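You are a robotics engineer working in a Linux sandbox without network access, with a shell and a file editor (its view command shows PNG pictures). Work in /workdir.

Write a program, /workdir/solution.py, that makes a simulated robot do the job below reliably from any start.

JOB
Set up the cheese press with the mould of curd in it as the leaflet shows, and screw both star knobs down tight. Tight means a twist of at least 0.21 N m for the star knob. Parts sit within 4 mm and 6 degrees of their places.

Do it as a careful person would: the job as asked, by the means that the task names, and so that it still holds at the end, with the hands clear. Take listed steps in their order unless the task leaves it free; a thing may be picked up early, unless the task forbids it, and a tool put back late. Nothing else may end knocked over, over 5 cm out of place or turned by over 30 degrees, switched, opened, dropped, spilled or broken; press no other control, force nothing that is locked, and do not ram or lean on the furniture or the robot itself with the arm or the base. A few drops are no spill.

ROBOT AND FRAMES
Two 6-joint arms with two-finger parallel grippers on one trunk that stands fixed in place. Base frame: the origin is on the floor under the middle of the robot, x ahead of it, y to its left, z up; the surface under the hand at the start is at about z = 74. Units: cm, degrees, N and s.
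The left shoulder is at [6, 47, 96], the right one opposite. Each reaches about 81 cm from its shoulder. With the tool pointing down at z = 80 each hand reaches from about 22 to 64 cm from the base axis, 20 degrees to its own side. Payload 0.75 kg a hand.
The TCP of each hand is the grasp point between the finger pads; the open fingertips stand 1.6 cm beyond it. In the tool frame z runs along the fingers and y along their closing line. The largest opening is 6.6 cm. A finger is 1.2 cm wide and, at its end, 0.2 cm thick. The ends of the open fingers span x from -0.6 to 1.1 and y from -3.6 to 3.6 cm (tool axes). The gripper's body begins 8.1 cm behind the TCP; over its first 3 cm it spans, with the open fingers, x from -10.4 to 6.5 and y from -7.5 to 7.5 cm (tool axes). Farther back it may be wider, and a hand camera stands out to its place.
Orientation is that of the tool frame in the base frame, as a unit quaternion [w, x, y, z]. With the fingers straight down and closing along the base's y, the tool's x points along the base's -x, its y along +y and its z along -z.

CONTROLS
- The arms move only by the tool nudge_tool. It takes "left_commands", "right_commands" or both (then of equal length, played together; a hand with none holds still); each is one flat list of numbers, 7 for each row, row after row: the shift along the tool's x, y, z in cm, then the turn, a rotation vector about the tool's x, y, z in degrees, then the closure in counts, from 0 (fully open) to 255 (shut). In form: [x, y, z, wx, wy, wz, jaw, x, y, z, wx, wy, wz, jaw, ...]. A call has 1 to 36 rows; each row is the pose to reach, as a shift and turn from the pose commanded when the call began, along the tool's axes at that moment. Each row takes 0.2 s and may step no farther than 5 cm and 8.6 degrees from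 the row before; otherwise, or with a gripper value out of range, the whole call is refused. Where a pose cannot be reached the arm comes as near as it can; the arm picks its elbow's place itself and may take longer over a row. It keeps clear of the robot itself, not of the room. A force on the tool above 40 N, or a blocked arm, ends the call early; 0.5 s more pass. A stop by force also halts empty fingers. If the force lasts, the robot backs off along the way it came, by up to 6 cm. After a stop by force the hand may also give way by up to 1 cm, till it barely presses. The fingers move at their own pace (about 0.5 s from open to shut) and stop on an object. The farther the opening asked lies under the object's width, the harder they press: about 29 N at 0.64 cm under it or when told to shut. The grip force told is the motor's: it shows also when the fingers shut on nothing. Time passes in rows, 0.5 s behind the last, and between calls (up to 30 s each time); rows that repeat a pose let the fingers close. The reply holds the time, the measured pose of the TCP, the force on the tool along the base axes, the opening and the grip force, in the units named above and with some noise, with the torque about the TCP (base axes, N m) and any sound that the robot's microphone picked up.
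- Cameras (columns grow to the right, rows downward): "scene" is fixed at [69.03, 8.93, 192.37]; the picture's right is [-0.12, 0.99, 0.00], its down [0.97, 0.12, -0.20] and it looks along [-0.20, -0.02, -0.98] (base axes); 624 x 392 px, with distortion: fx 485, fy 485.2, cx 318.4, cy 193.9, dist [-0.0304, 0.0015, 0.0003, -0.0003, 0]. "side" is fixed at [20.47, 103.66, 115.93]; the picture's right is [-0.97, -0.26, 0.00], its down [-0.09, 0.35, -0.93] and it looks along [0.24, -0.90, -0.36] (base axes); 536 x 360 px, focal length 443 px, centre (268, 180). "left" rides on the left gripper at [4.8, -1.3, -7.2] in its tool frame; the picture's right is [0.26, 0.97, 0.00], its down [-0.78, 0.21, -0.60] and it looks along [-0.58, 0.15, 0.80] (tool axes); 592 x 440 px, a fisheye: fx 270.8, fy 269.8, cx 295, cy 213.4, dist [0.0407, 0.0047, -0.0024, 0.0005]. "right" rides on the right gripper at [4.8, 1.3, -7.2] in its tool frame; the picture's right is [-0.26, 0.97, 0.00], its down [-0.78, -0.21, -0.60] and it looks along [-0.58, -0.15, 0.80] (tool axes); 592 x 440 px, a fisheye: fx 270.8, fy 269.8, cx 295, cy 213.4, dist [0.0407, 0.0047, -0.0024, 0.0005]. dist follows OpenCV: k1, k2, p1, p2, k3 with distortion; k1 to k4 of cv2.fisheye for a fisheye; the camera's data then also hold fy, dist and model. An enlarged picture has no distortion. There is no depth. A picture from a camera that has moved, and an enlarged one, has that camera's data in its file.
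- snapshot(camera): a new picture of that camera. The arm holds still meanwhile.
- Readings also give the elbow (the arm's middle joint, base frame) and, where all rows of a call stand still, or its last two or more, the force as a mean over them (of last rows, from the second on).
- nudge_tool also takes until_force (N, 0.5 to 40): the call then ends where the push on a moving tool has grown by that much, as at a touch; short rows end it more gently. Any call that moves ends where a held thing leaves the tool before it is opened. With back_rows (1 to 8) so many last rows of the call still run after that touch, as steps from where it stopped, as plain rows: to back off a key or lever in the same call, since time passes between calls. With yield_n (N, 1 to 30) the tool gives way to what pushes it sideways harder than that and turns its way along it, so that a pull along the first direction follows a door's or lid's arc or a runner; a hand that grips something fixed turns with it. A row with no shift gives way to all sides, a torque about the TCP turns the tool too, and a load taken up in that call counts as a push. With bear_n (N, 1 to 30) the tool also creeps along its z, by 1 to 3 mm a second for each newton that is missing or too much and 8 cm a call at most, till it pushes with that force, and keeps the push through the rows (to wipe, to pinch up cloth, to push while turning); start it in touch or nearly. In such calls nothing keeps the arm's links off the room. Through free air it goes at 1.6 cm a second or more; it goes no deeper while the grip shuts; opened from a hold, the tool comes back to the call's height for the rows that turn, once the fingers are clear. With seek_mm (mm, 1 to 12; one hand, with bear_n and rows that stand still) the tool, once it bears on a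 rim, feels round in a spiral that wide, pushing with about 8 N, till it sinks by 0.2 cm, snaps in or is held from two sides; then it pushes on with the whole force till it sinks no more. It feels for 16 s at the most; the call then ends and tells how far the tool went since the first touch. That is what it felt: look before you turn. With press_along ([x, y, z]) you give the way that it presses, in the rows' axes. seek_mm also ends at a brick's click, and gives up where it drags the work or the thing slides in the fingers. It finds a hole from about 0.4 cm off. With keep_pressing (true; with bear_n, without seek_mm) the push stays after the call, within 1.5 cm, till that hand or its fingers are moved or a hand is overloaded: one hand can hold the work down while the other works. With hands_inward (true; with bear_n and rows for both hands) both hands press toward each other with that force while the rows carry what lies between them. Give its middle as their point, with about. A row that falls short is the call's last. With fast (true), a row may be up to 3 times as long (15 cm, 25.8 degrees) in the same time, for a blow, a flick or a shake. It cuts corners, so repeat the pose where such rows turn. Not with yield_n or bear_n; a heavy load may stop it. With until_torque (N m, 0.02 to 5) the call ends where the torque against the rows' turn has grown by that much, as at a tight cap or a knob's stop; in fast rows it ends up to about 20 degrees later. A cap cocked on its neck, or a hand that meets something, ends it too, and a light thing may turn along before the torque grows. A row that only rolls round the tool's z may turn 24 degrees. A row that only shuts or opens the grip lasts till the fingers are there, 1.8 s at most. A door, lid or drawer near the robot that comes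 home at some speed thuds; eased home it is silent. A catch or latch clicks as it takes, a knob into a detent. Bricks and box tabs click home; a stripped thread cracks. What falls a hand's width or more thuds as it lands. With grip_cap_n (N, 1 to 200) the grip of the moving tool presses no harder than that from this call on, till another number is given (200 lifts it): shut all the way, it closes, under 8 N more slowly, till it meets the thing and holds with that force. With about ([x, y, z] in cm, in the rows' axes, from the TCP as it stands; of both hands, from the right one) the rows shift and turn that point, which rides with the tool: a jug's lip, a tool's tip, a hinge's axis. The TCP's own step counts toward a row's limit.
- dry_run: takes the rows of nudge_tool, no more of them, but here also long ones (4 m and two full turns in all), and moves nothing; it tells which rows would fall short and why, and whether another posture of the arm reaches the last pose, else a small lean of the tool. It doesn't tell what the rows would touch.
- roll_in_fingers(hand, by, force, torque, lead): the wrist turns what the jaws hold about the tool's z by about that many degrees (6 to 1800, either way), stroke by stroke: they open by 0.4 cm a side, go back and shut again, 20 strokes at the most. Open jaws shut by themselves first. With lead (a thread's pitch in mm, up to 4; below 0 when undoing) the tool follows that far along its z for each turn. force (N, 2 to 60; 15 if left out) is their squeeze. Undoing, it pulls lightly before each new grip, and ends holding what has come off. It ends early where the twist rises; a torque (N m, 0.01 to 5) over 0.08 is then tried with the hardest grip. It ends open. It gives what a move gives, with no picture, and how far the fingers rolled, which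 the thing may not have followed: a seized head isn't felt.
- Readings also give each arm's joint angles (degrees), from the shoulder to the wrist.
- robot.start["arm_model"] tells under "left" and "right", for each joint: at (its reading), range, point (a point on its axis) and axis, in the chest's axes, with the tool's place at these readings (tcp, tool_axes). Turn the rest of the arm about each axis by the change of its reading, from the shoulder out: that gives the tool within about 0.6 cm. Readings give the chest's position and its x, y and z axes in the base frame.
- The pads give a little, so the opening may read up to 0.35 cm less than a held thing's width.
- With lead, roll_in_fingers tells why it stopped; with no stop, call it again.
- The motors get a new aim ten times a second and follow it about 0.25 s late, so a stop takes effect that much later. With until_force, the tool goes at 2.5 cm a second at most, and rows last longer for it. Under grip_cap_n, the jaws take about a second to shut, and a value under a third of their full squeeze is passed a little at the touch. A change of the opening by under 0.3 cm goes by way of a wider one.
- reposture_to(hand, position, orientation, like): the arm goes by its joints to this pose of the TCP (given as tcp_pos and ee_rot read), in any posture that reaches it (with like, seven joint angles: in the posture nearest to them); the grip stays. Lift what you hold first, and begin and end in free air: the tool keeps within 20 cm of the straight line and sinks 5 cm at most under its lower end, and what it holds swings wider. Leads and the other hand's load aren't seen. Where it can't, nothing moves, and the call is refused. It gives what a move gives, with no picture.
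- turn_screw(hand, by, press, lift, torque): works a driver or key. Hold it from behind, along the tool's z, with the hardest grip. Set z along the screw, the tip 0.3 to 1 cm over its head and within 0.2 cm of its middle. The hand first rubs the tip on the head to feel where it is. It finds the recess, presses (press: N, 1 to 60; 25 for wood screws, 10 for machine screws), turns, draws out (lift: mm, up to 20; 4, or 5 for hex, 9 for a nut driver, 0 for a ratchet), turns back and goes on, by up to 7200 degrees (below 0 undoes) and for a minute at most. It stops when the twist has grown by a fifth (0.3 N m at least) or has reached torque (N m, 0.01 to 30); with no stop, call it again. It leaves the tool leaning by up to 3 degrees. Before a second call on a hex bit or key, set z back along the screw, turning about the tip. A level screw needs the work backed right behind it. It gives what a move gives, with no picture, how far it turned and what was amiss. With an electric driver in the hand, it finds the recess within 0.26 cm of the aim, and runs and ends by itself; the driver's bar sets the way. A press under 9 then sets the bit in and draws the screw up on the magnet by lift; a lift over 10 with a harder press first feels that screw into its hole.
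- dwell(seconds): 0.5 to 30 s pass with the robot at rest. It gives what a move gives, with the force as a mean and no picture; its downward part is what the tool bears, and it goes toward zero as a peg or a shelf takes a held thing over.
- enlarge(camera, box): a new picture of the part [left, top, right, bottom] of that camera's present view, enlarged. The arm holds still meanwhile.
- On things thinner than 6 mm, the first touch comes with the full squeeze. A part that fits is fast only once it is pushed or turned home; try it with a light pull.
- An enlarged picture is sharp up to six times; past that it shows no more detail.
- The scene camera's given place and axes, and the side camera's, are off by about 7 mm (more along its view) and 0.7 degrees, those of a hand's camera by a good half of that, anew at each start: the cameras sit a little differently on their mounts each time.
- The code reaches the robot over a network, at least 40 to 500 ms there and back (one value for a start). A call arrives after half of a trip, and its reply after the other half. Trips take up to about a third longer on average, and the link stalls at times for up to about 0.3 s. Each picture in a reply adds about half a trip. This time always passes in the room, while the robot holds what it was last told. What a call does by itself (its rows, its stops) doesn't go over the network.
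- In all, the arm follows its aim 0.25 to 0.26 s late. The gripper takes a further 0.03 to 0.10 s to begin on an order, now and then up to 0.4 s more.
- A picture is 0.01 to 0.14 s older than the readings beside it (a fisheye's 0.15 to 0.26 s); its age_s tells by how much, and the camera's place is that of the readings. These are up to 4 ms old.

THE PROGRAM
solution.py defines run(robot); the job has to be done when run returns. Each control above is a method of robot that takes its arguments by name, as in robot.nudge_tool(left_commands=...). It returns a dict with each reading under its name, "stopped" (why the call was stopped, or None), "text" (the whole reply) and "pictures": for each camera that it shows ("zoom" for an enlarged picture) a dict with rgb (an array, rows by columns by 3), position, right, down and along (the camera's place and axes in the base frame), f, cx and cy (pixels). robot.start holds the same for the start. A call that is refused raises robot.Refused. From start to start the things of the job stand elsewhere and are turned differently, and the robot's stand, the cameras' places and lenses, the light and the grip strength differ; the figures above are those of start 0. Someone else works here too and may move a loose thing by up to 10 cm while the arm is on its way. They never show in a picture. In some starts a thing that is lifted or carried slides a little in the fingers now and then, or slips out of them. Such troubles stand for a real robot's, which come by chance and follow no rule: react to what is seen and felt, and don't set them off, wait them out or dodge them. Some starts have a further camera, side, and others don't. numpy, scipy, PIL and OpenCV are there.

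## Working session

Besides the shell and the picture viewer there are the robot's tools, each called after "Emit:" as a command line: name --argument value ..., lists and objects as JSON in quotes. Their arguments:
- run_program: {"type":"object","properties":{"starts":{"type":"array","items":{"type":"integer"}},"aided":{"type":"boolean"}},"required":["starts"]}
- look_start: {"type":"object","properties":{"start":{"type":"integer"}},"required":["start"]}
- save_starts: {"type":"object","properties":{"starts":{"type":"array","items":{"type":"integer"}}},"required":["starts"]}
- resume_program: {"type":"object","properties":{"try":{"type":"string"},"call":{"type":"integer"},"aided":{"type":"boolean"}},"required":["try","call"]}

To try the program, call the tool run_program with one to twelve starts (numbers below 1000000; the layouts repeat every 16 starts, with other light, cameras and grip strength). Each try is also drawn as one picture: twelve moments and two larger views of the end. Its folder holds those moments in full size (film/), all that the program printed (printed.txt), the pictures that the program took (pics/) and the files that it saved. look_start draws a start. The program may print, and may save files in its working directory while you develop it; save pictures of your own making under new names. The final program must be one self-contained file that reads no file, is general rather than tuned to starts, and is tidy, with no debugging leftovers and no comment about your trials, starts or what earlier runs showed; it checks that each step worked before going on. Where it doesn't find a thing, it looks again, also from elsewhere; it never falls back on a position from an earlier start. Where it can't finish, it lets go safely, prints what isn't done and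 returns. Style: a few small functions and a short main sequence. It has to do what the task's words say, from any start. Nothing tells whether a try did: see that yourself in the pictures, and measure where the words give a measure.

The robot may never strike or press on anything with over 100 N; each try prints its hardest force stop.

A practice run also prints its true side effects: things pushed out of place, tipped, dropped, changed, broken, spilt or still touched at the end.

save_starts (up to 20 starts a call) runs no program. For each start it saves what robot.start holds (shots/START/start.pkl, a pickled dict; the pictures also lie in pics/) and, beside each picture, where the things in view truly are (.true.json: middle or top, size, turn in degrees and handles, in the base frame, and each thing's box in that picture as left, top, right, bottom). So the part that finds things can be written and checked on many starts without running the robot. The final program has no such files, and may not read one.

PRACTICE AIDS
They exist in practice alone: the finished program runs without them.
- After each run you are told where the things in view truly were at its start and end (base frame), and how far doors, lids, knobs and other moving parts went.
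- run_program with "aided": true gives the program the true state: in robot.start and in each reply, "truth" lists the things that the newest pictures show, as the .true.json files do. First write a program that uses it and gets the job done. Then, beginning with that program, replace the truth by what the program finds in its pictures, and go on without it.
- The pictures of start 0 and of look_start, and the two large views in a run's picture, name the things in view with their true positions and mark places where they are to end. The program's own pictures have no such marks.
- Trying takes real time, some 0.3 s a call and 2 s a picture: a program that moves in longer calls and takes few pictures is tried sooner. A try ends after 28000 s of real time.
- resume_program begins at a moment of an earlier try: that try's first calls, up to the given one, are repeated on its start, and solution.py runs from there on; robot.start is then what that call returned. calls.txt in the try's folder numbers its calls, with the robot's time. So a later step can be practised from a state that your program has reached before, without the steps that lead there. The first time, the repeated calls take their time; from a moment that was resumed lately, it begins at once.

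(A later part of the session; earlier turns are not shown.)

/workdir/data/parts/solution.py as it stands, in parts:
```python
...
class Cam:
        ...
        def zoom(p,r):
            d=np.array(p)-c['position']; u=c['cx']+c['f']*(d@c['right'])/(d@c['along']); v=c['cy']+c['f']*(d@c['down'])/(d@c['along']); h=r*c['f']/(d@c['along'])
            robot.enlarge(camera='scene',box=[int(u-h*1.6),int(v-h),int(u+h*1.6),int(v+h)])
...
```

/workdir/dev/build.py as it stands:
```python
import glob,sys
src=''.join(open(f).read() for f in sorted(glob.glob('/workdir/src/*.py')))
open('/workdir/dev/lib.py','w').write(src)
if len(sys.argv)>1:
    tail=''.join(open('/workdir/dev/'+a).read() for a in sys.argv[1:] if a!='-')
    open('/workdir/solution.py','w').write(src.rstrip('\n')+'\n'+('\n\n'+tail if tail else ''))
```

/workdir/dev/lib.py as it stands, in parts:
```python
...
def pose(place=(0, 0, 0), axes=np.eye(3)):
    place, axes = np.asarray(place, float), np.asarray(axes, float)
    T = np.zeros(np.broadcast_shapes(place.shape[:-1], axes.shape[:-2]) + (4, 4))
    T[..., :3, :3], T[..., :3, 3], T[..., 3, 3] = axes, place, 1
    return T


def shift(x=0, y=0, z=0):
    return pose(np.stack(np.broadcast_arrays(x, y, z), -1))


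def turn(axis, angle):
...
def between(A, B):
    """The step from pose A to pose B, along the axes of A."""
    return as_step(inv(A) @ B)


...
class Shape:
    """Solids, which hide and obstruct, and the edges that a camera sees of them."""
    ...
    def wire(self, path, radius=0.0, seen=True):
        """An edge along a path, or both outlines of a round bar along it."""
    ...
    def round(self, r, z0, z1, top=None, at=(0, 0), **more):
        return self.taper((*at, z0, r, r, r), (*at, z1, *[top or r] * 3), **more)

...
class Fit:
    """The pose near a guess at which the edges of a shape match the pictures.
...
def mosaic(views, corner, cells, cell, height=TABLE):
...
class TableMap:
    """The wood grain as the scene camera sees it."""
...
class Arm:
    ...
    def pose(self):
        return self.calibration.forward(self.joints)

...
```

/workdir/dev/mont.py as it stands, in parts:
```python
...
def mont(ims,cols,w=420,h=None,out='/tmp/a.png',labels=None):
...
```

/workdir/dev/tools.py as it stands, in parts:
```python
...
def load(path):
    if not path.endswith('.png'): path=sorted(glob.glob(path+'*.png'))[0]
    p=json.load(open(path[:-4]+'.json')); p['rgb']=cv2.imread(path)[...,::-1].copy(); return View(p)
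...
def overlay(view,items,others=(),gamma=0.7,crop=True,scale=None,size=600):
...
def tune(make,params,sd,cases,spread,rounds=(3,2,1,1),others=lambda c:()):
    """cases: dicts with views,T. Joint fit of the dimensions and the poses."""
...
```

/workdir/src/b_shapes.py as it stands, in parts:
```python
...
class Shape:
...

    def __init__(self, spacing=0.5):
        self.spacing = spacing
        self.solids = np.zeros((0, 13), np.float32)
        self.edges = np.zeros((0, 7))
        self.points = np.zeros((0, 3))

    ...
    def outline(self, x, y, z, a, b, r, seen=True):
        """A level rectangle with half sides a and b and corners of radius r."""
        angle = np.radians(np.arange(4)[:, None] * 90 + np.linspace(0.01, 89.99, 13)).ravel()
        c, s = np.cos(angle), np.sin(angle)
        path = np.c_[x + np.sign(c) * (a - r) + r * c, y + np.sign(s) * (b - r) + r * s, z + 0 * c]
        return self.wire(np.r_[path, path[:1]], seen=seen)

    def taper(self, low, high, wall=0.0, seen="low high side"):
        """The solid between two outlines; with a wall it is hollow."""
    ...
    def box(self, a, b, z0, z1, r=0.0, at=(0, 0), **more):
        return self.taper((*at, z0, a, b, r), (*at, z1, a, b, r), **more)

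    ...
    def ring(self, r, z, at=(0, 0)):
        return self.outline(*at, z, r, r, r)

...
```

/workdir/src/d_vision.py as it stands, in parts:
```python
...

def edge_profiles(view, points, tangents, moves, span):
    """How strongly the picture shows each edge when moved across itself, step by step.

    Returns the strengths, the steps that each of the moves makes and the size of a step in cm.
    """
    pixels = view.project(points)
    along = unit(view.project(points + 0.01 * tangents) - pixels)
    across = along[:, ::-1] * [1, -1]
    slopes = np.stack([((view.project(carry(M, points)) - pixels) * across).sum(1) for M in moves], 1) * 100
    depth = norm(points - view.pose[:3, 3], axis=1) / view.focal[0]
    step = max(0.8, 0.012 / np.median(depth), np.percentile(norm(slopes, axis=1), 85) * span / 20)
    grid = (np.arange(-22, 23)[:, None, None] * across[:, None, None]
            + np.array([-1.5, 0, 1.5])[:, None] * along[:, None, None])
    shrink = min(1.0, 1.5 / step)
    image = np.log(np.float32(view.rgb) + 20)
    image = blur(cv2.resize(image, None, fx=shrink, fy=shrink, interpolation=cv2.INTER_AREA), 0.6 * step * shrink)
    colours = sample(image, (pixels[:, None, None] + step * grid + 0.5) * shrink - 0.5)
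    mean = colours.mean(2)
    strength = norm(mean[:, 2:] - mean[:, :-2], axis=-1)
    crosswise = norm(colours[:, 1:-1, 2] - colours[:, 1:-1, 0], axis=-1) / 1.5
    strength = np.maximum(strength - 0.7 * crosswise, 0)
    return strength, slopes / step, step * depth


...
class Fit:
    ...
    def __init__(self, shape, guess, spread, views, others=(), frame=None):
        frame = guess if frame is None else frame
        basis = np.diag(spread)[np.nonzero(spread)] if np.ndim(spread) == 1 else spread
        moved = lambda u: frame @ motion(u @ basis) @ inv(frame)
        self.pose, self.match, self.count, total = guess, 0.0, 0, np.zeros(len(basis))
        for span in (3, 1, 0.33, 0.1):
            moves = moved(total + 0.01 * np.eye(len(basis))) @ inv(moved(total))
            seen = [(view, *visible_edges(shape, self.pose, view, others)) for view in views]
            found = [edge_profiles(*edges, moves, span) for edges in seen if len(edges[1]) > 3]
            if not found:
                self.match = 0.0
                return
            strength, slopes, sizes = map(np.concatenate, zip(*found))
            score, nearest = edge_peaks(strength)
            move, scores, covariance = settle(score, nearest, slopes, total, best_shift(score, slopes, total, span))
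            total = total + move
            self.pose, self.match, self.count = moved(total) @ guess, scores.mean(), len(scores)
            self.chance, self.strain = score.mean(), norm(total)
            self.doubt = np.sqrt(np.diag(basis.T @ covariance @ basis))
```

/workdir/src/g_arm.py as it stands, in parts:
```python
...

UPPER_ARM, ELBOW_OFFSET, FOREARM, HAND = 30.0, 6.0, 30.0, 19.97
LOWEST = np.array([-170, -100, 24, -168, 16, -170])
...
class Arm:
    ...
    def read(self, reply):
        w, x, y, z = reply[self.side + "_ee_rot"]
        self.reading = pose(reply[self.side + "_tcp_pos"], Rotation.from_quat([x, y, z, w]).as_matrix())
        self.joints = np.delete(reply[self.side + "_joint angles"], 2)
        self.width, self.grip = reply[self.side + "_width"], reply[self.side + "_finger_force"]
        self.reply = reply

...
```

View /tmp/a.png

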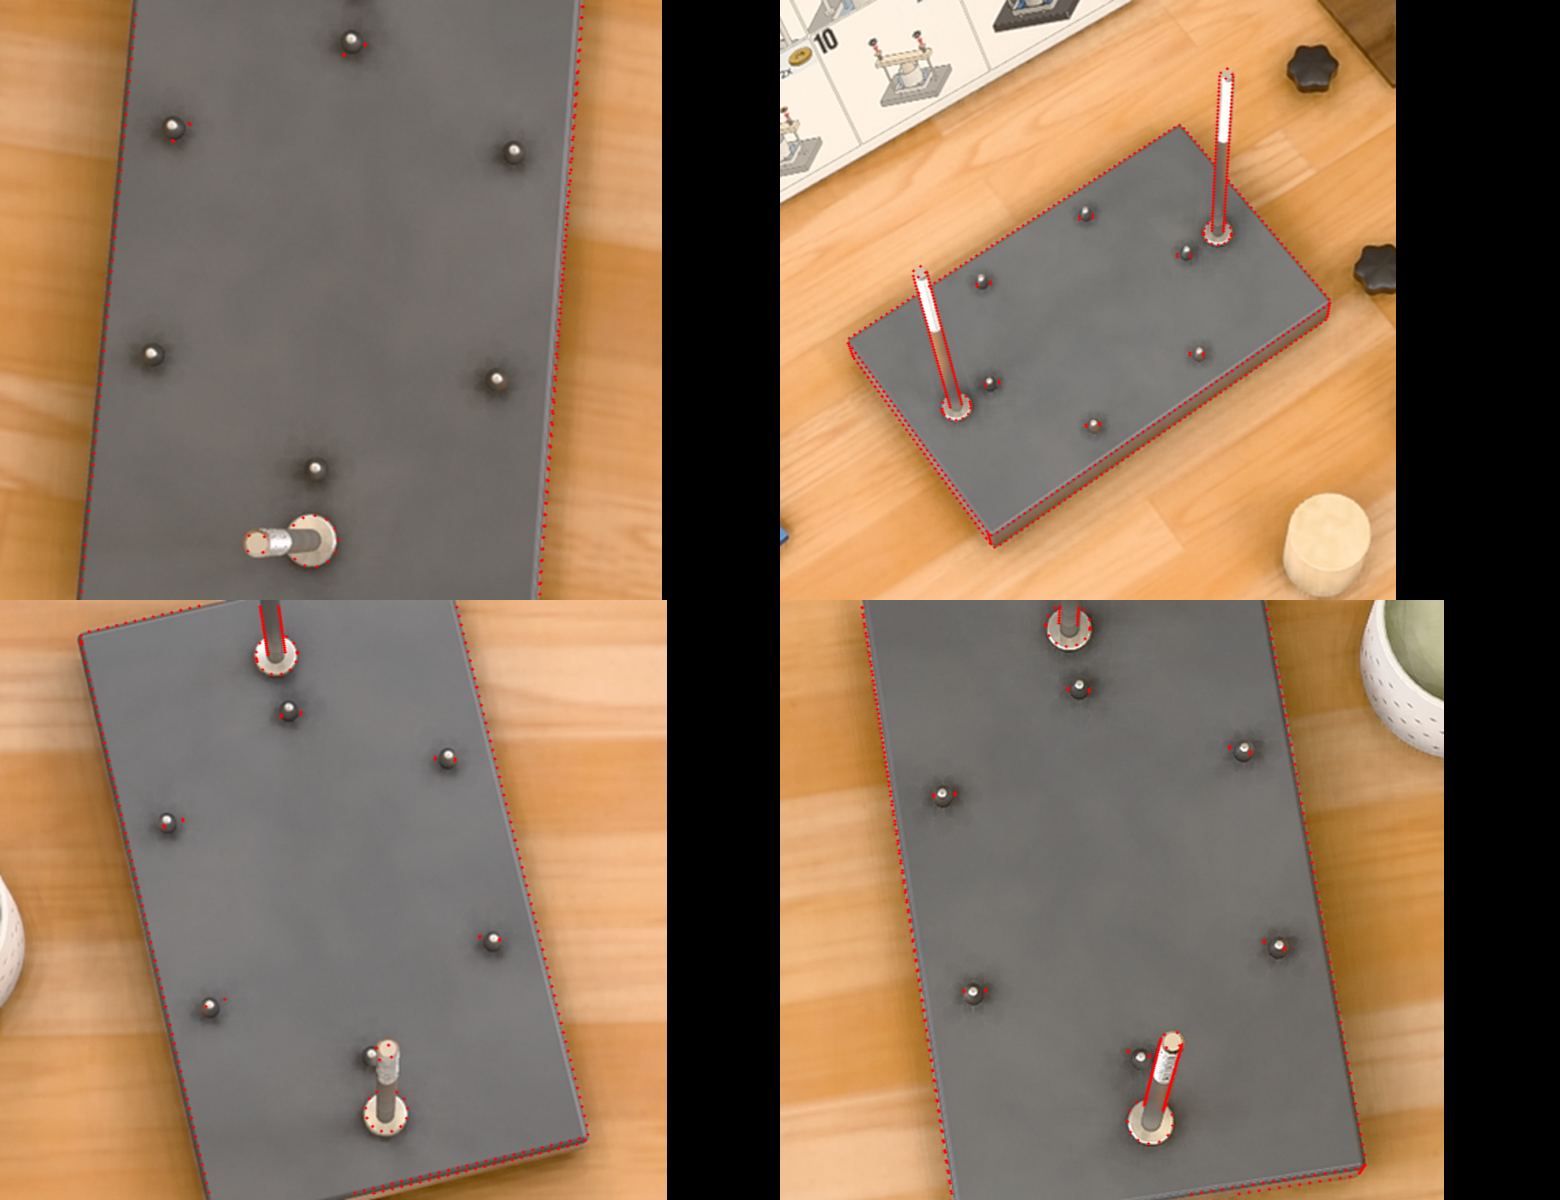

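View /tmp/a.png

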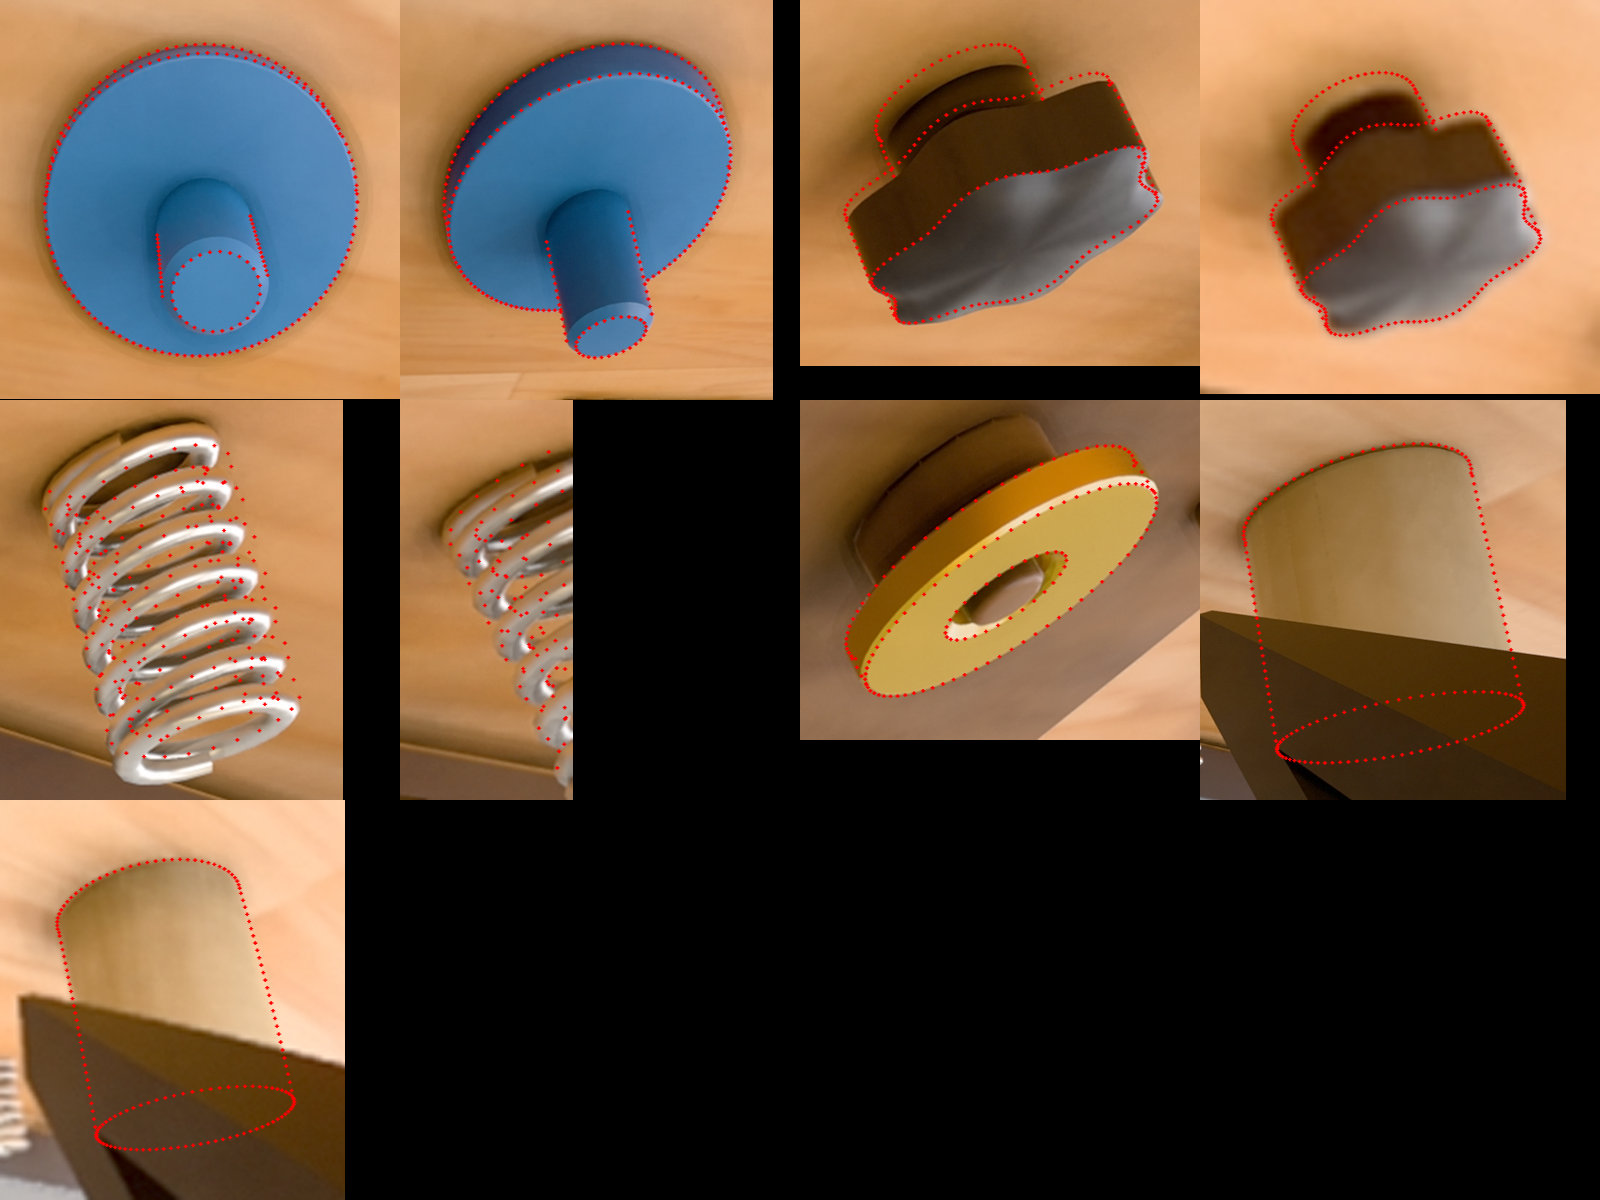

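```bash
cd /workdir/dev && cat > t_parts2.py <<'EOF'
from t_parts import *
out=[]
T=JOBS['knob'][1]; best=[]
for h1 in(1.9,2.0,2.1,2.3):
  for h0 in (.8,1.0,1.2):
    fs=[Fit(knob(h0=h0,h1=h1),T@turn('z',30),[.25,.25,.03,.1,.1,5],[V[n]]) for n in(27,35,44)]; best.append((np.mean([f.match for f in fs]),h0,h1,fs))
m,h0,h1,fs=max(best,key=lambda b:b[0]); print(m,h0,h1,[between(T,f.pose) for f in fs])
cases=[dict(views=[V[n]],T=f.pose) for n,f in zip((27,35,44),fs)]; P=tune(knob,dict(R=1.52,d=.14,h0=h0,h1=h1,hub=.9),{'*':.2},cases,[.1,.1,.02,.1,.1,1]); out+=[overlay(cases[0]['views'][0],[(knob(**P),cases[0]['T'])],size=530)]
def spring(R=.7,w=.1,n=7,z0=.1,z1=3.1,e=.75,p=.15,hand=1):
    f=np.linspace(0,n,200); a=2*np.pi*f*hand; z=np.interp(f,[0,e,n-e,n],[z0,z0+p*e,z1-p*e,z1]); return Shape(.2).wire(np.c_[R*np.cos(a),R*np.sin(a),z],w).round(.1,.1,.2,seen='')
T=JOBS['spring'][1]; best=[]
for n in(7,7.5,8):
  for e,p in((.5,0),(.75,.15),(1,.2),(.01,.4)):
    sh=spring(n=n,e=e,p=p)
    for y in range(0,360,40): f=Fit(sh,T@turn('z',y),[.15,.15,.03,.1,.1,12],[V[36]]); best.append((round(f.match,2),n,e,p,f))
best.sort(key=lambda b:-b[0]); print([(*b[:4],between(T,b[4].pose)) for b in best[:4]]); m,n,e,p,f=best[0]
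cases=[dict(views=[V[36]],T=f.pose)]; P=tune(spring,dict(R=.7,w=.1,n=n,z0=.1,z1=3.1,e=e,p=p),{'*':.2},cases,[.1,.1,.02,.1,.1,10]); out+=[overlay(V[36],[(spring(**P),cases[0]['T'])],size=530)]
v=load(D+'059'); g=load(D+'058').pose; corr=V[48].pose@inv(load(D+'048').pose); v.pose=corr@v.pose
T=JOBS['mould'][1]; f=Fit(mould(),T,[1,1,.5,1.5,1.5,0],[v]); print(between(T,f.pose),f.match); cases=[dict(views=[v],T=f.pose)]; P=tune(mould,dict(R0=4.1,R=4.1,w=.35,H=7.2,cz=5.2),{'*':.2,'R':.01,'H':.01},cases,[.3,.3,.3,1,1,0]); out+=[overlay(v,[(mould(**P),cases[0]['T'])],size=530)]
mont(out,3,530,530,out='/tmp/b.png')
EOF
python3 t_parts2.py; python3 t_parts.py grid pan bar base; python3 -c "
import cv2,numpy as np
a=cv2.imread('/tmp/b.png');b=cv2.imread('/tmp/a.png'); cv2.imwrite('/tmp/a.png',np.vstack([np.pad(a,((0,0),(0,10),(0,0))),b]))"
```

```text
0.6049790556002572 1.0 2.0 [array([-0.01 ,  0.141,  0.03 , -0.116, -0.082, 29.687]), array([-0.101,  0.054,  0.056,  0.003, -0.11 , 28.112]), array([ 0.004,  0.079,  0.021, -0.007, -0.05 , 29.933])]
match 0.76 R=1.573(0.003) d=0.146(0.002) h0=1.084(0.005) h1=2.064(0.005) hub=0.879(0.003)
[(np.float64(0.39), 7, 0.5, 0, array([-0.094, -0.105, -0.016, -0.022,  0.044, 79.329])), (np.float64(0.39), 7, 0.5, 0, array([ -0.249,  -0.102,   0.016,   0.014,   0.042, 155.013])), (np.float64(0.39), 7, 0.75, 0.15, array([ -0.245,  -0.122,   0.027,   0.04 ,   0.054, 161.728])), (np.float64(0.38), 7, 0.5, 0, array([-0.061, -0.111, -0.045, -0.055,  0.043, 45.434]))]
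match 0.47 R=0.690(0.001) w=0.111(0.001) n=7.051(0.020) z0=-0.010(0.040) z1=3.061(0.033) e=0.498(0.017) p=0.064(0.026)
[-1.486 -0.709 -1.372  0.185  1.674  0.   ] 0.5953565710310725
match 0.72 R0=4.129(0.019) R=4.098(0.008) w=0.215(0.008) H=7.201(0.009) cz=5.241(0.014)
grid 68 [ 0.078  0.223 -0.013 -0.065  0.003 -0.55 ] 0.75 768
grid 72 [ 0.074  0.184 -0.012 -0.006  0.02  -0.553] 0.73 751
match 0.80 a=6.554(0.008) b=5.062(0.007) h=0.717(0.007) tu=5.949(0.010) tt=0.132(0.006) tw=1.491(0.011) H=4.159(0.017) su=1.105(0.001) sw=0.193(0.001) sl=4.012(0.008) pu=3.261(0.007) pr=0.416(0.007) pz=0.700(0.200)
pan 77 [ 0.16   0.097 -0.016  0.038 -0.177 -0.718] 0.6 354
pan 76 [ 0.196  0.08  -0.108  0.001  0.064 -0.875] 0.86 354
match 0.75 a=6.935(0.028) b=5.475(0.022) H=2.470(0.088) w=0.236(0.003) r=0.606(0.023) a0=6.881(0.030) b0=5.528(0.096)
bar 86 [ 0.205  0.038  0.037  0.059 -0.01  -0.281] 0.7 321
bar 85 [ 0.211  0.002  0.011  0.073  0.03  -0.388] 0.72 321
match 0.71 a=12.030(0.022) b=2.020(0.006) H=1.910(0.008) r=0.472(0.009) u=10.039(0.023)
base 35 [ 0.019 -0.043 -0.002  0.055 -0.008  0.173] 0.49 787
base 48 [-0.418  0.032  0.018 -0.009 -0.012 -0.135] 0.73 283
base 76 [ 0.035  0.001 -0.001 -0.01  -0.016  0.001] 0.34 754
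base 44 [ 0.054  0.032 -0.007  0.022  0.008 -0.084] 0.61 779
base 67 [ 0.003 -0.031 -0.029 -0.065 -0.061 -0.127] 0.87 244
base 96 [ 0.083 -0.045  0.013  0.02  -0.068  0.131] 0.41 631
match 0.57 a=12.816(0.014) b=8.004(0.011) z0=0.347(0.017) z1=2.906(0.016) cz=0.502(0.018) pz=0.700(0.200) pt=1.209(0.030) pr=0.392(0.015) rr=0.351(0.005) ptr=0.118(0.022)
```

View /tmp/a.png

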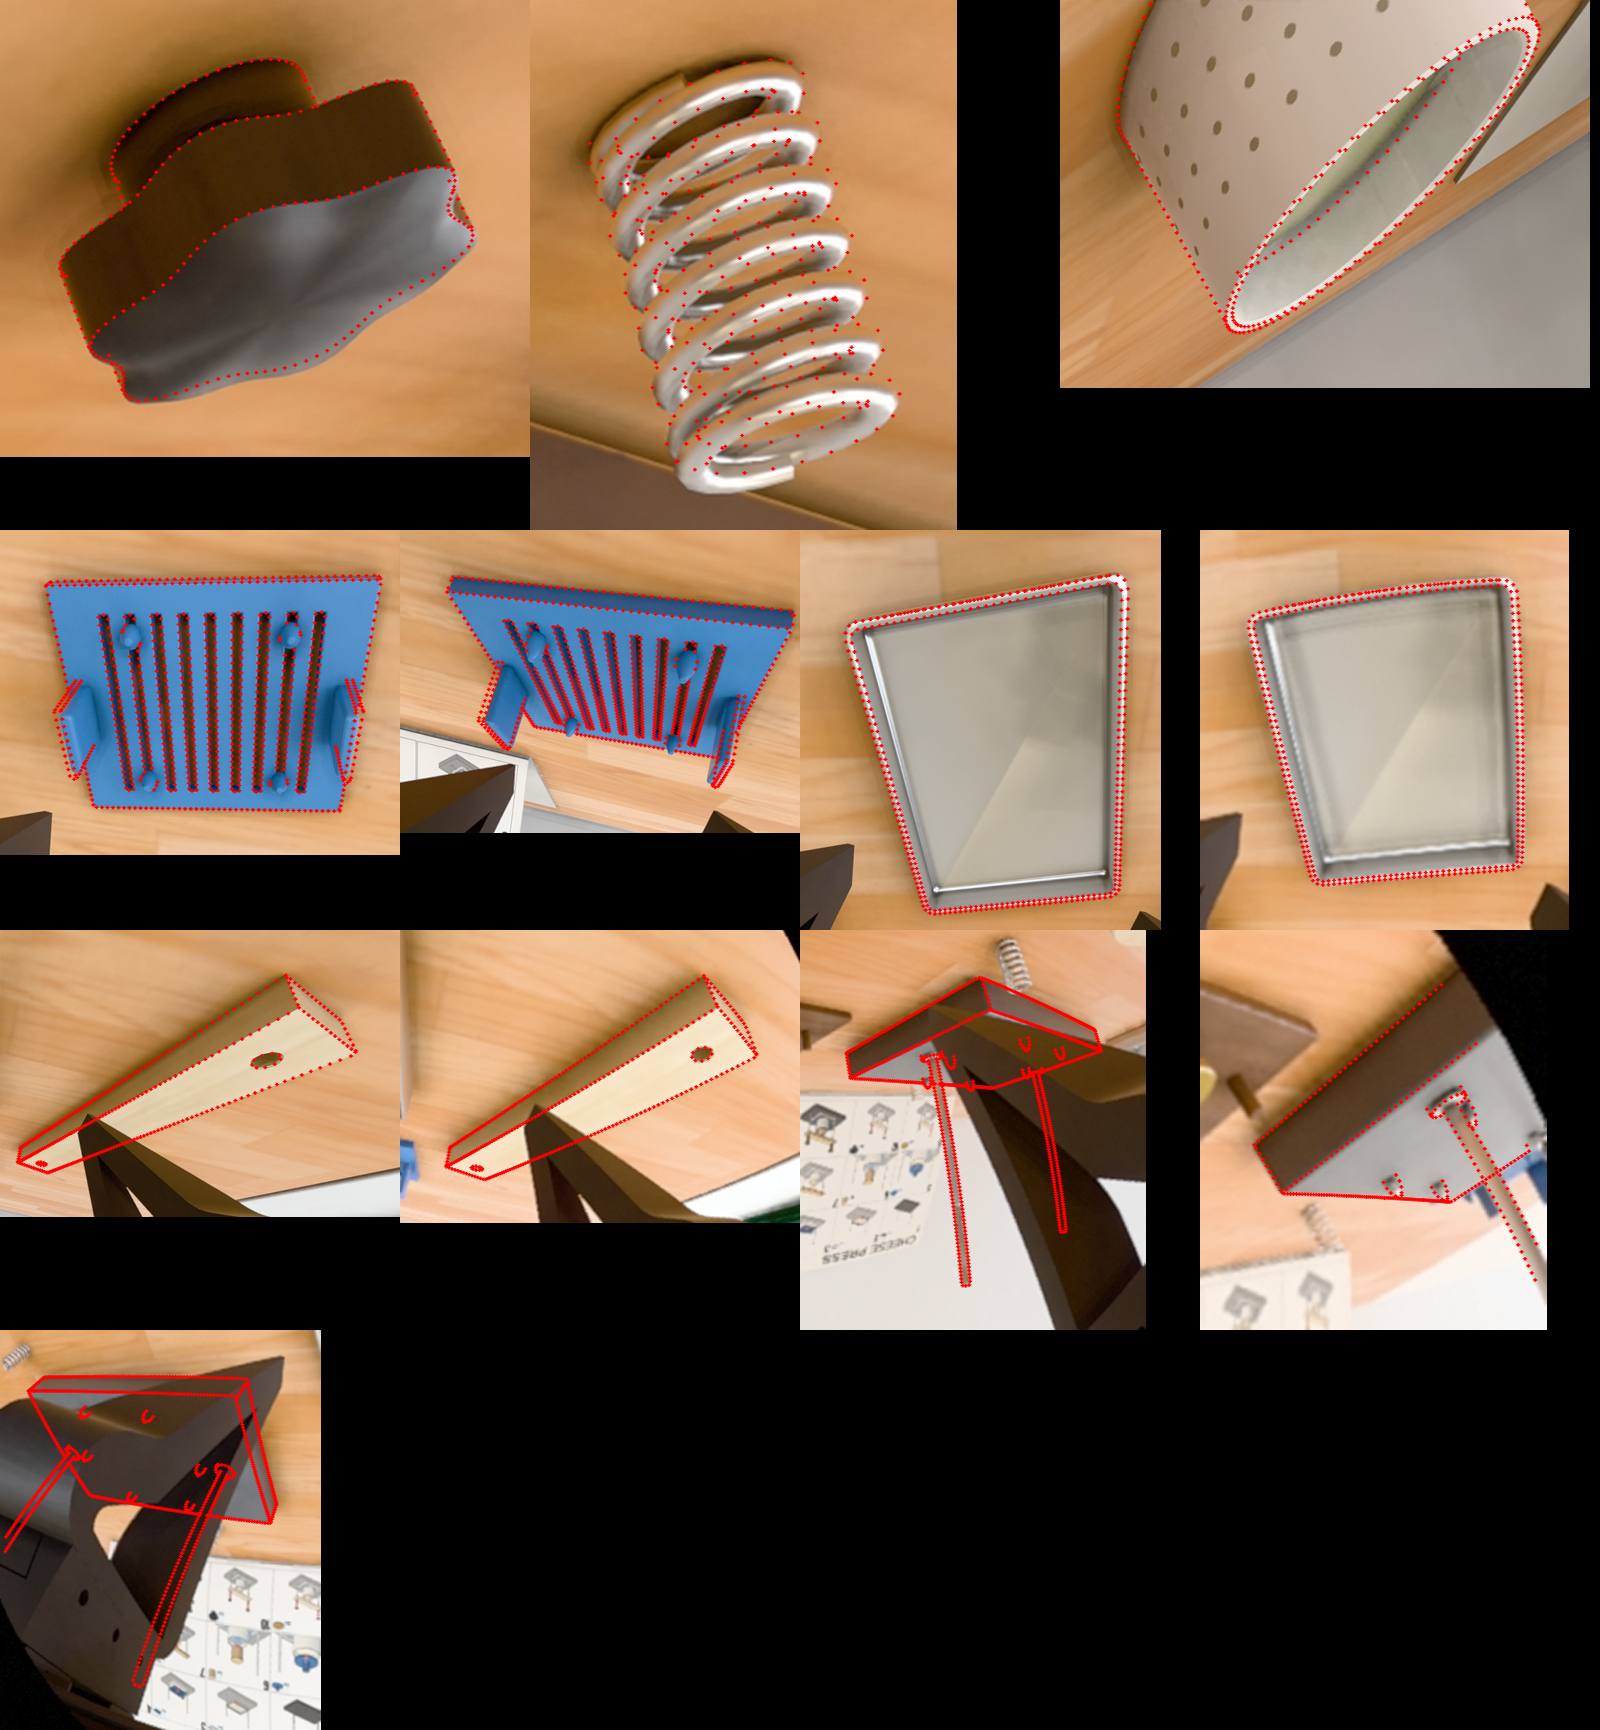

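```bash
cd /workdir/dev && cat > t_parts2.py <<'EOF'
from t_parts import *
def spring(R=.7,w=.065,n=7.5,z0=.14,z1=3.14,e=.5,p=.0):
    f=np.linspace(0,n,200); a=2*np.pi*f; z=np.interp(f,[0,e,n-e,n],[z0,z0+p*e,z1-p*e,z1]); return Shape(.15).wire(np.c_[R*np.cos(a),R*np.sin(a),z],w).round(.1,.1,.2,seen='')
T=JOBS['spring'][1]; best=[]
for n in(7.25,7.5,7.75):
  for e,p in((.5,0),(.75,.15),(1,.22),(.4,0)):
    sh=spring(n=n,e=e,p=p)
    for y in range(0,360,40): f=Fit(sh,T@turn('z',y),[.15,.15,.03,.1,.1,12],[V[36]]); best.append((round(f.match,2),n,e,p,f))
best.sort(key=lambda b:-b[0]); print(*[(*b[:4],between(T,b[4].pose)) for b in best[:5]],sep='\n'); m,n,e,p,f=best[0]
cases=[dict(views=[V[k]],T=f.pose) for k in (36,27)]; P=tune(spring,dict(R=.7,w=.065,n=n,z0=.14,z1=3.14,e=e,p=p),{'*':.2},cases,[.1,.1,.02,.1,.1,10])
for k in (36,35,26,44,17):
  print(k,[(round(float(f.match),2),between(cases[0]['T'],f.pose)[[0,1,5]]) for f in sorted([Fit(spring(**P),T@turn('z',y),[.3,.3,.03,0,0,20],[V[k]]) for y in range(0,360,60)],key=lambda f:-f.match)[:3]])
mont([overlay(V[k],[(spring(**P),cases[0]['T'])],size=500) for k in (36,35)],2,500,500)
EOF
python3 t_parts2.py
```

```text
(np.float64(0.41), 7.25, 1, 0.22, array([  0.042,  -0.069,  -0.02 ,  -0.008,   0.05 , -69.236]))
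(np.float64(0.4), 7.25, 1, 0.22, array([ -0.047,  -0.091,   0.047,  -0.048,  -0.023, 121.319]))
(np.float64(0.4), 7.25, 1, 0.22, array([  0.084,  -0.073,  -0.013,   0.07 ,   0.015, -78.991]))
(np.float64(0.38), 7.25, 0.5, 0, array([-0.056, -0.083,  0.043, -0.035, -0.006, 21.626]))
(np.float64(0.38), 7.25, 0.5, 0, array([   0.176,   -0.074,    0.002,    0.005,    0.02 , -102.042]))
match 0.45 R=0.695(0.001) w=0.062(0.001) n=7.308(0.015) z0=0.106(0.031) z1=3.117(0.025) e=1.032(0.016) p=0.219(0.005)
36 [(0.42, array([  0.005,   0.086, -10.494])), (0.39, array([  0.015,   0.071, -18.865])), (0.36, array([  -0.034,   -0.185, -138.101]))]
35 [(0.62, array([ 0.01 ,  0.174, 19.246])), (0.61, array([   0.112,    0.462, -108.397])), (0.61, array([-0.007,  0.061, 69.223]))]
26 [(0.56, array([-0.038,  0.03 , 74.287])), (0.56, array([-0.047,  0.183, 28.624])), (0.55, array([ -0.119,  -0.122, -46.496]))]
44 [(0.63, array([  -0.26 ,   -0.26 , -153.741])), (0.63, array([ -0.138,   0.   , 124.384])), (0.63, array([ -0.336,  -0.388, -59.737]))]
17 [(0.11, array([  -0.147,   -0.303, -108.76 ])), (0.11, array([  -0.126,   -0.143, -176.245])), (0.1, array([ -0.067,  -0.175, 129.726]))]
```

View /tmp/a.png

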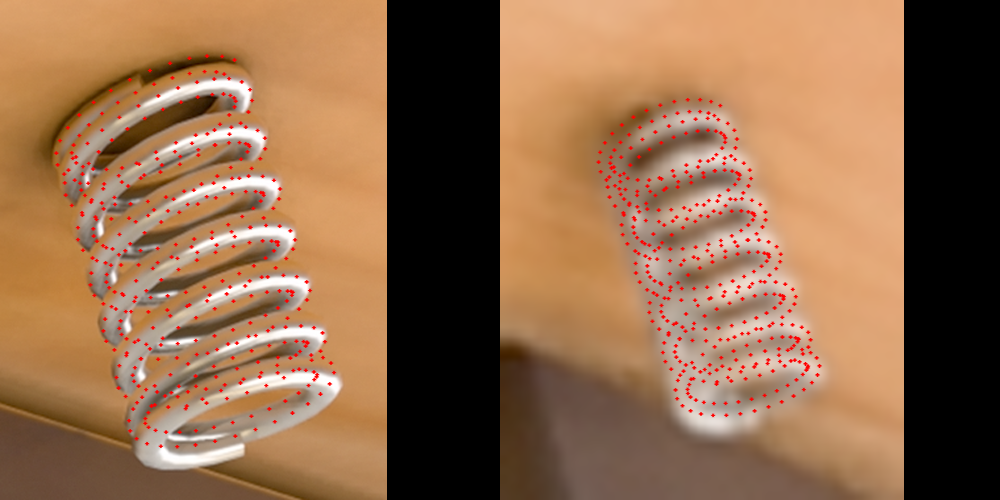

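```bash
cd /workdir && cat > src/c_parts.py <<'EOF'
# ---------------------------------------------------------------- the parts; x is the long side, z = 0 the foot

PLATE_TOP, ROD_TOP, ROD_SPAN = 2.9, 22.5, 10.0
SIDES = (-1, 1)


def base_shape():
    shape = Shape(0.4).box(12.97, 7.97, 0.4, PLATE_TOP, 0.2)
    for k in SIDES:
        at = (k * ROD_SPAN, 0)
        shape.round(0.89, PLATE_TOP, 3.4, at=at, seen="high side").round(0.37, 3.4, ROD_TOP - 0.1, at=at, seen="side")
        shape.round(0.37, ROD_TOP - 0.1, ROD_TOP, 0.31, at=at, seen="high")
        for at in ((4 * k, 5.95), (4 * k, -5.95), (7.45 * k, 0)):
            shape.round(0.4, PLATE_TOP, 3.6, at=at, seen="side").round(0.4, 3.6, 4.15, 0.12, at=at, seen="side high")
    return shape


def grid_shape():
    shape = Shape(0.4).box(6.55, 5.05, 0, 0.7)
    for k in SIDES:
        shape.box(0.22, 1.5, 0.7, 4.18, at=(5.88 * k, 0), seen="high side")
        for at in ((3.25 * k, 3.25), (3.25 * k, -3.25)):
            shape.round(0.4, 0.7, 1.4, at=at, seen="side").round(0.4, 1.4, 2.1, 0.1, at=at, seen="")
    for k in range(-4, 5, 2):
        shape.outline(1.1 * k, 0, 0.7, 0.195, 4.0, 0)
    return shape


def knob_shape():
    shape = Shape(0.12).round(0.88, 0, 1.1, seen="low side").round(1.42, 1.1, 2.08, seen="")
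    angle = np.radians(np.arange(0, 361, 5))
    rim = (1.565 + 0.145 * np.cos(6 * angle))[:, None] * np.c_[np.cos(angle), np.sin(angle)]
    for z in (1.09, 2.07):
        shape.wire(np.c_[rim, 0 * angle + z])
    for lobe in rim[:-1:12]:
        shape.round(0.45, 1.1, 2.08, at=lobe * (1 - 0.45 / 1.71), seen="side")
    return shape


def board_shape():
    shape = Shape(0.4).box(5.5, 8, 0, 0.8)
    for k in SIDES:
        shape.round(0.9, 0.8, 1.8, at=(2.5 * k, -0.5), seen="side").round(0.4, 0.8, 2.4, at=(2.5 * k, -5.2), seen="side high")
    return shape


def finger_shape(width):
    """The two fingers in the tool's frame, without their roots."""
    shape = Shape(0.25)
    for k in SIDES:
        shape.taper((-0.13, k * (width / 2 + 1.56), -3.5, 1.89, 1.0, 0), (0.35, k * (width / 2 + 0.05), 1.6, 0.5, 0.05, 0),
                    seen="high side")
    return shape


def hand_shape(width, side):
    """The fingers with their roots, the rail, the cameras and the wrist."""
    shape = finger_shape(width)
    shape.spacing = 1.0
    for k in SIDES:
        shape.taper((0.1, k * (width / 2 + 1.9), -5.0, 2.6, 1.15, 0), (-0.1, k * (width / 2 + 1.56), -3.4, 1.95, 1.0, 0), seen="")
        shape.box(2.7, 1.15, -8.1, -5.0, 0.3, (0.15, k * (width / 2 + 1.9)), seen="")
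    shape.box(2.4, 7.5, -11.1, -8.1, seen="").box(3.2, 3.2, -HAND - 2, -11.1, 1.5, seen="")
    shape.box(1.4, 1.3, -10.0, -7.1, at=(5.2, -1.4 if side == "left" else 1.4), seen="")
    return shape.box(2.6, 2.3, -14, -8.1, at=(-7.9, 0), seen="")


HAND = 19.97
FOREARM_SHAPE = Shape(1.5).box(17, 3.2, -3.2, 3.2, 1.0, (15, 0))
BASE, GRID, KNOB, BOARD = base_shape(), grid_shape(), knob_shape(), board_shape()
PAN = Shape(0.4).box(6.97, 5.48, 0, 2.4, 0.6, wall=0.24, seen="low high").box(6.8, 5.3, 0, 0.25, 0.6, seen="")
MOULD = Shape(0.3).round(4.1, 0, 7.2, wall=0.24).round(3.82, 0, 5.1, seen="")
FOLLOWER = Shape(0.25).round(3.6, 0, 0.69).round(1.1, 0.69, 3.8, seen="high side").round(1.1, 3.8, 4, 0.9, seen="high")
BLOCK = Shape(0.25).round(2.4, 0, 5.6)
BAR = Shape(0.3).box(12, 2, 0, 1.97).ring(0.5, 1.97, (ROD_SPAN, 0)).ring(0.5, 1.97, (-ROD_SPAN, 0))
SPRING = Shape(0.15, detail=0.07).round(0.77, 0.1, 3.17)
WASHER = Shape(0.12).round(1.4, 0, 0.5).ring(0.58, 0.5)
LEAFLET = Shape(1.0).taper((9.65, 0, 0, 9.65, 21, 0), (15, 0, 26.5, 4, 21, 0))


EOF
python3 - <<'EOF'
import re
p='/workdir/src/b_shapes.py'; s=open(p).read()
s=s.replace('''spacing=0.5):
        self.spacing = spacing''','''spacing=0.5, detail=0.015):
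        self.spacing, self.detail = spacing, detail''')
open(p,'w').write(s)
p='/workdir/src/d_vision.py'; s=open(p).read()
s=s.replace("def edge_profiles(view, points, tangents, moves, span):","def edge_profiles(view, points, tangents, moves, span, detail=0.012):").replace("0.012 / np.median","detail / np.median").replace("edge_profiles(*edges, moves, span)","edge_profiles(*edges, moves, span, shape.detail)")
open(p,'w').write(s)
p='/workdir/src/g_arm.py'; s=open(p).read()
s=s.replace("UPPER_ARM, ELBOW_OFFSET, FOREARM, HAND = 30.0, 6.0, 30.0, 19.97","UPPER_ARM, ELBOW_OFFSET, FOREARM = 30.0, 6.0, 30.0")
open(p,'w').write(s)
EOF
python3 dev/build.py && cd dev && cat > t_parts2.py <<'EOF'
from t_parts import *
T=JOBS['spring'][1]
for d in(.04,.07,.1):
  SPRING.detail=d
  print(d,[(k,round(float(f.match),2),between(T,f.pose)[:2].round(2).tolist()) for k in (36,35,26,27,44) for f in [Fit(SPRING,T@shift(.3,.3),[.4,.4,.03,0,0,0],[V[k]])]])
ims=[]
for s in (1,2,4,6,9,11):
    vs=[load(f) for f in sorted(glob.glob(f'/workdir/data/sv{s}/pics/*zoom.png'))[:4]]
    ims.append(mosaic(vs,TableMap.CORNER,(390,720),.2)[...,::-1]); print(s,[round(v.focal[0]/norm(v.pose[:3,3]-[50,0,74]),1) for v in vs],vs[0].pose[:3,3])
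mont(ims,2,720,390)
EOF
python3 t_parts2.py
```

```text
0.04 [(36, 0.7, [-0.08, -0.11]), (35, 0.75, [-0.18, -0.1]), (26, 0.68, [0.2, -0.07]), (27, 0.6, [0.19, -0.11]), (44, 0.73, [0.2, -0.08])]
0.07 [(36, 0.81, [-0.01, -0.11]), (35, 0.75, [-0.18, -0.1]), (26, 0.68, [0.2, -0.07]), (27, 0.74, [0.23, -0.1]), (44, 0.73, [0.2, -0.08])]
0.1 [(36, 0.86, [0.03, -0.12]), (35, 0.8, [-0.14, -0.1]), (26, 0.69, [0.19, -0.06]), (27, 0.81, [0.28, -0.11]), (44, 0.73, [0.21, -0.08])]
1 [np.float64(8.9), np.float64(8.9), np.float64(8.3), np.float64(8.6)] [ 51.55   2.11 189.52]
2 [np.float64(6.3), np.float64(7.5), np.float64(7.5), np.float64(6.0)] [ 10.65  14.69 186.84]
4 [np.float64(8.4), np.float64(8.2), np.float64(9.0), np.float64(9.0)] [ 11.32  -0.2  226.05]
6 [np.float64(7.3), np.float64(7.8), np.float64(6.7), np.float64(7.1)] [ 68.63 -10.11 191.16]
9 [np.float64(6.2), np.float64(6.6), np.float64(6.5), np.float64(7.5)] [ -1.45 -27.36 229.58]
11 [np.float64(8.8), np.float64(8.9), np.float64(9.1), np.float64(9.3)] [ 22.1   15.86 189.44]
```

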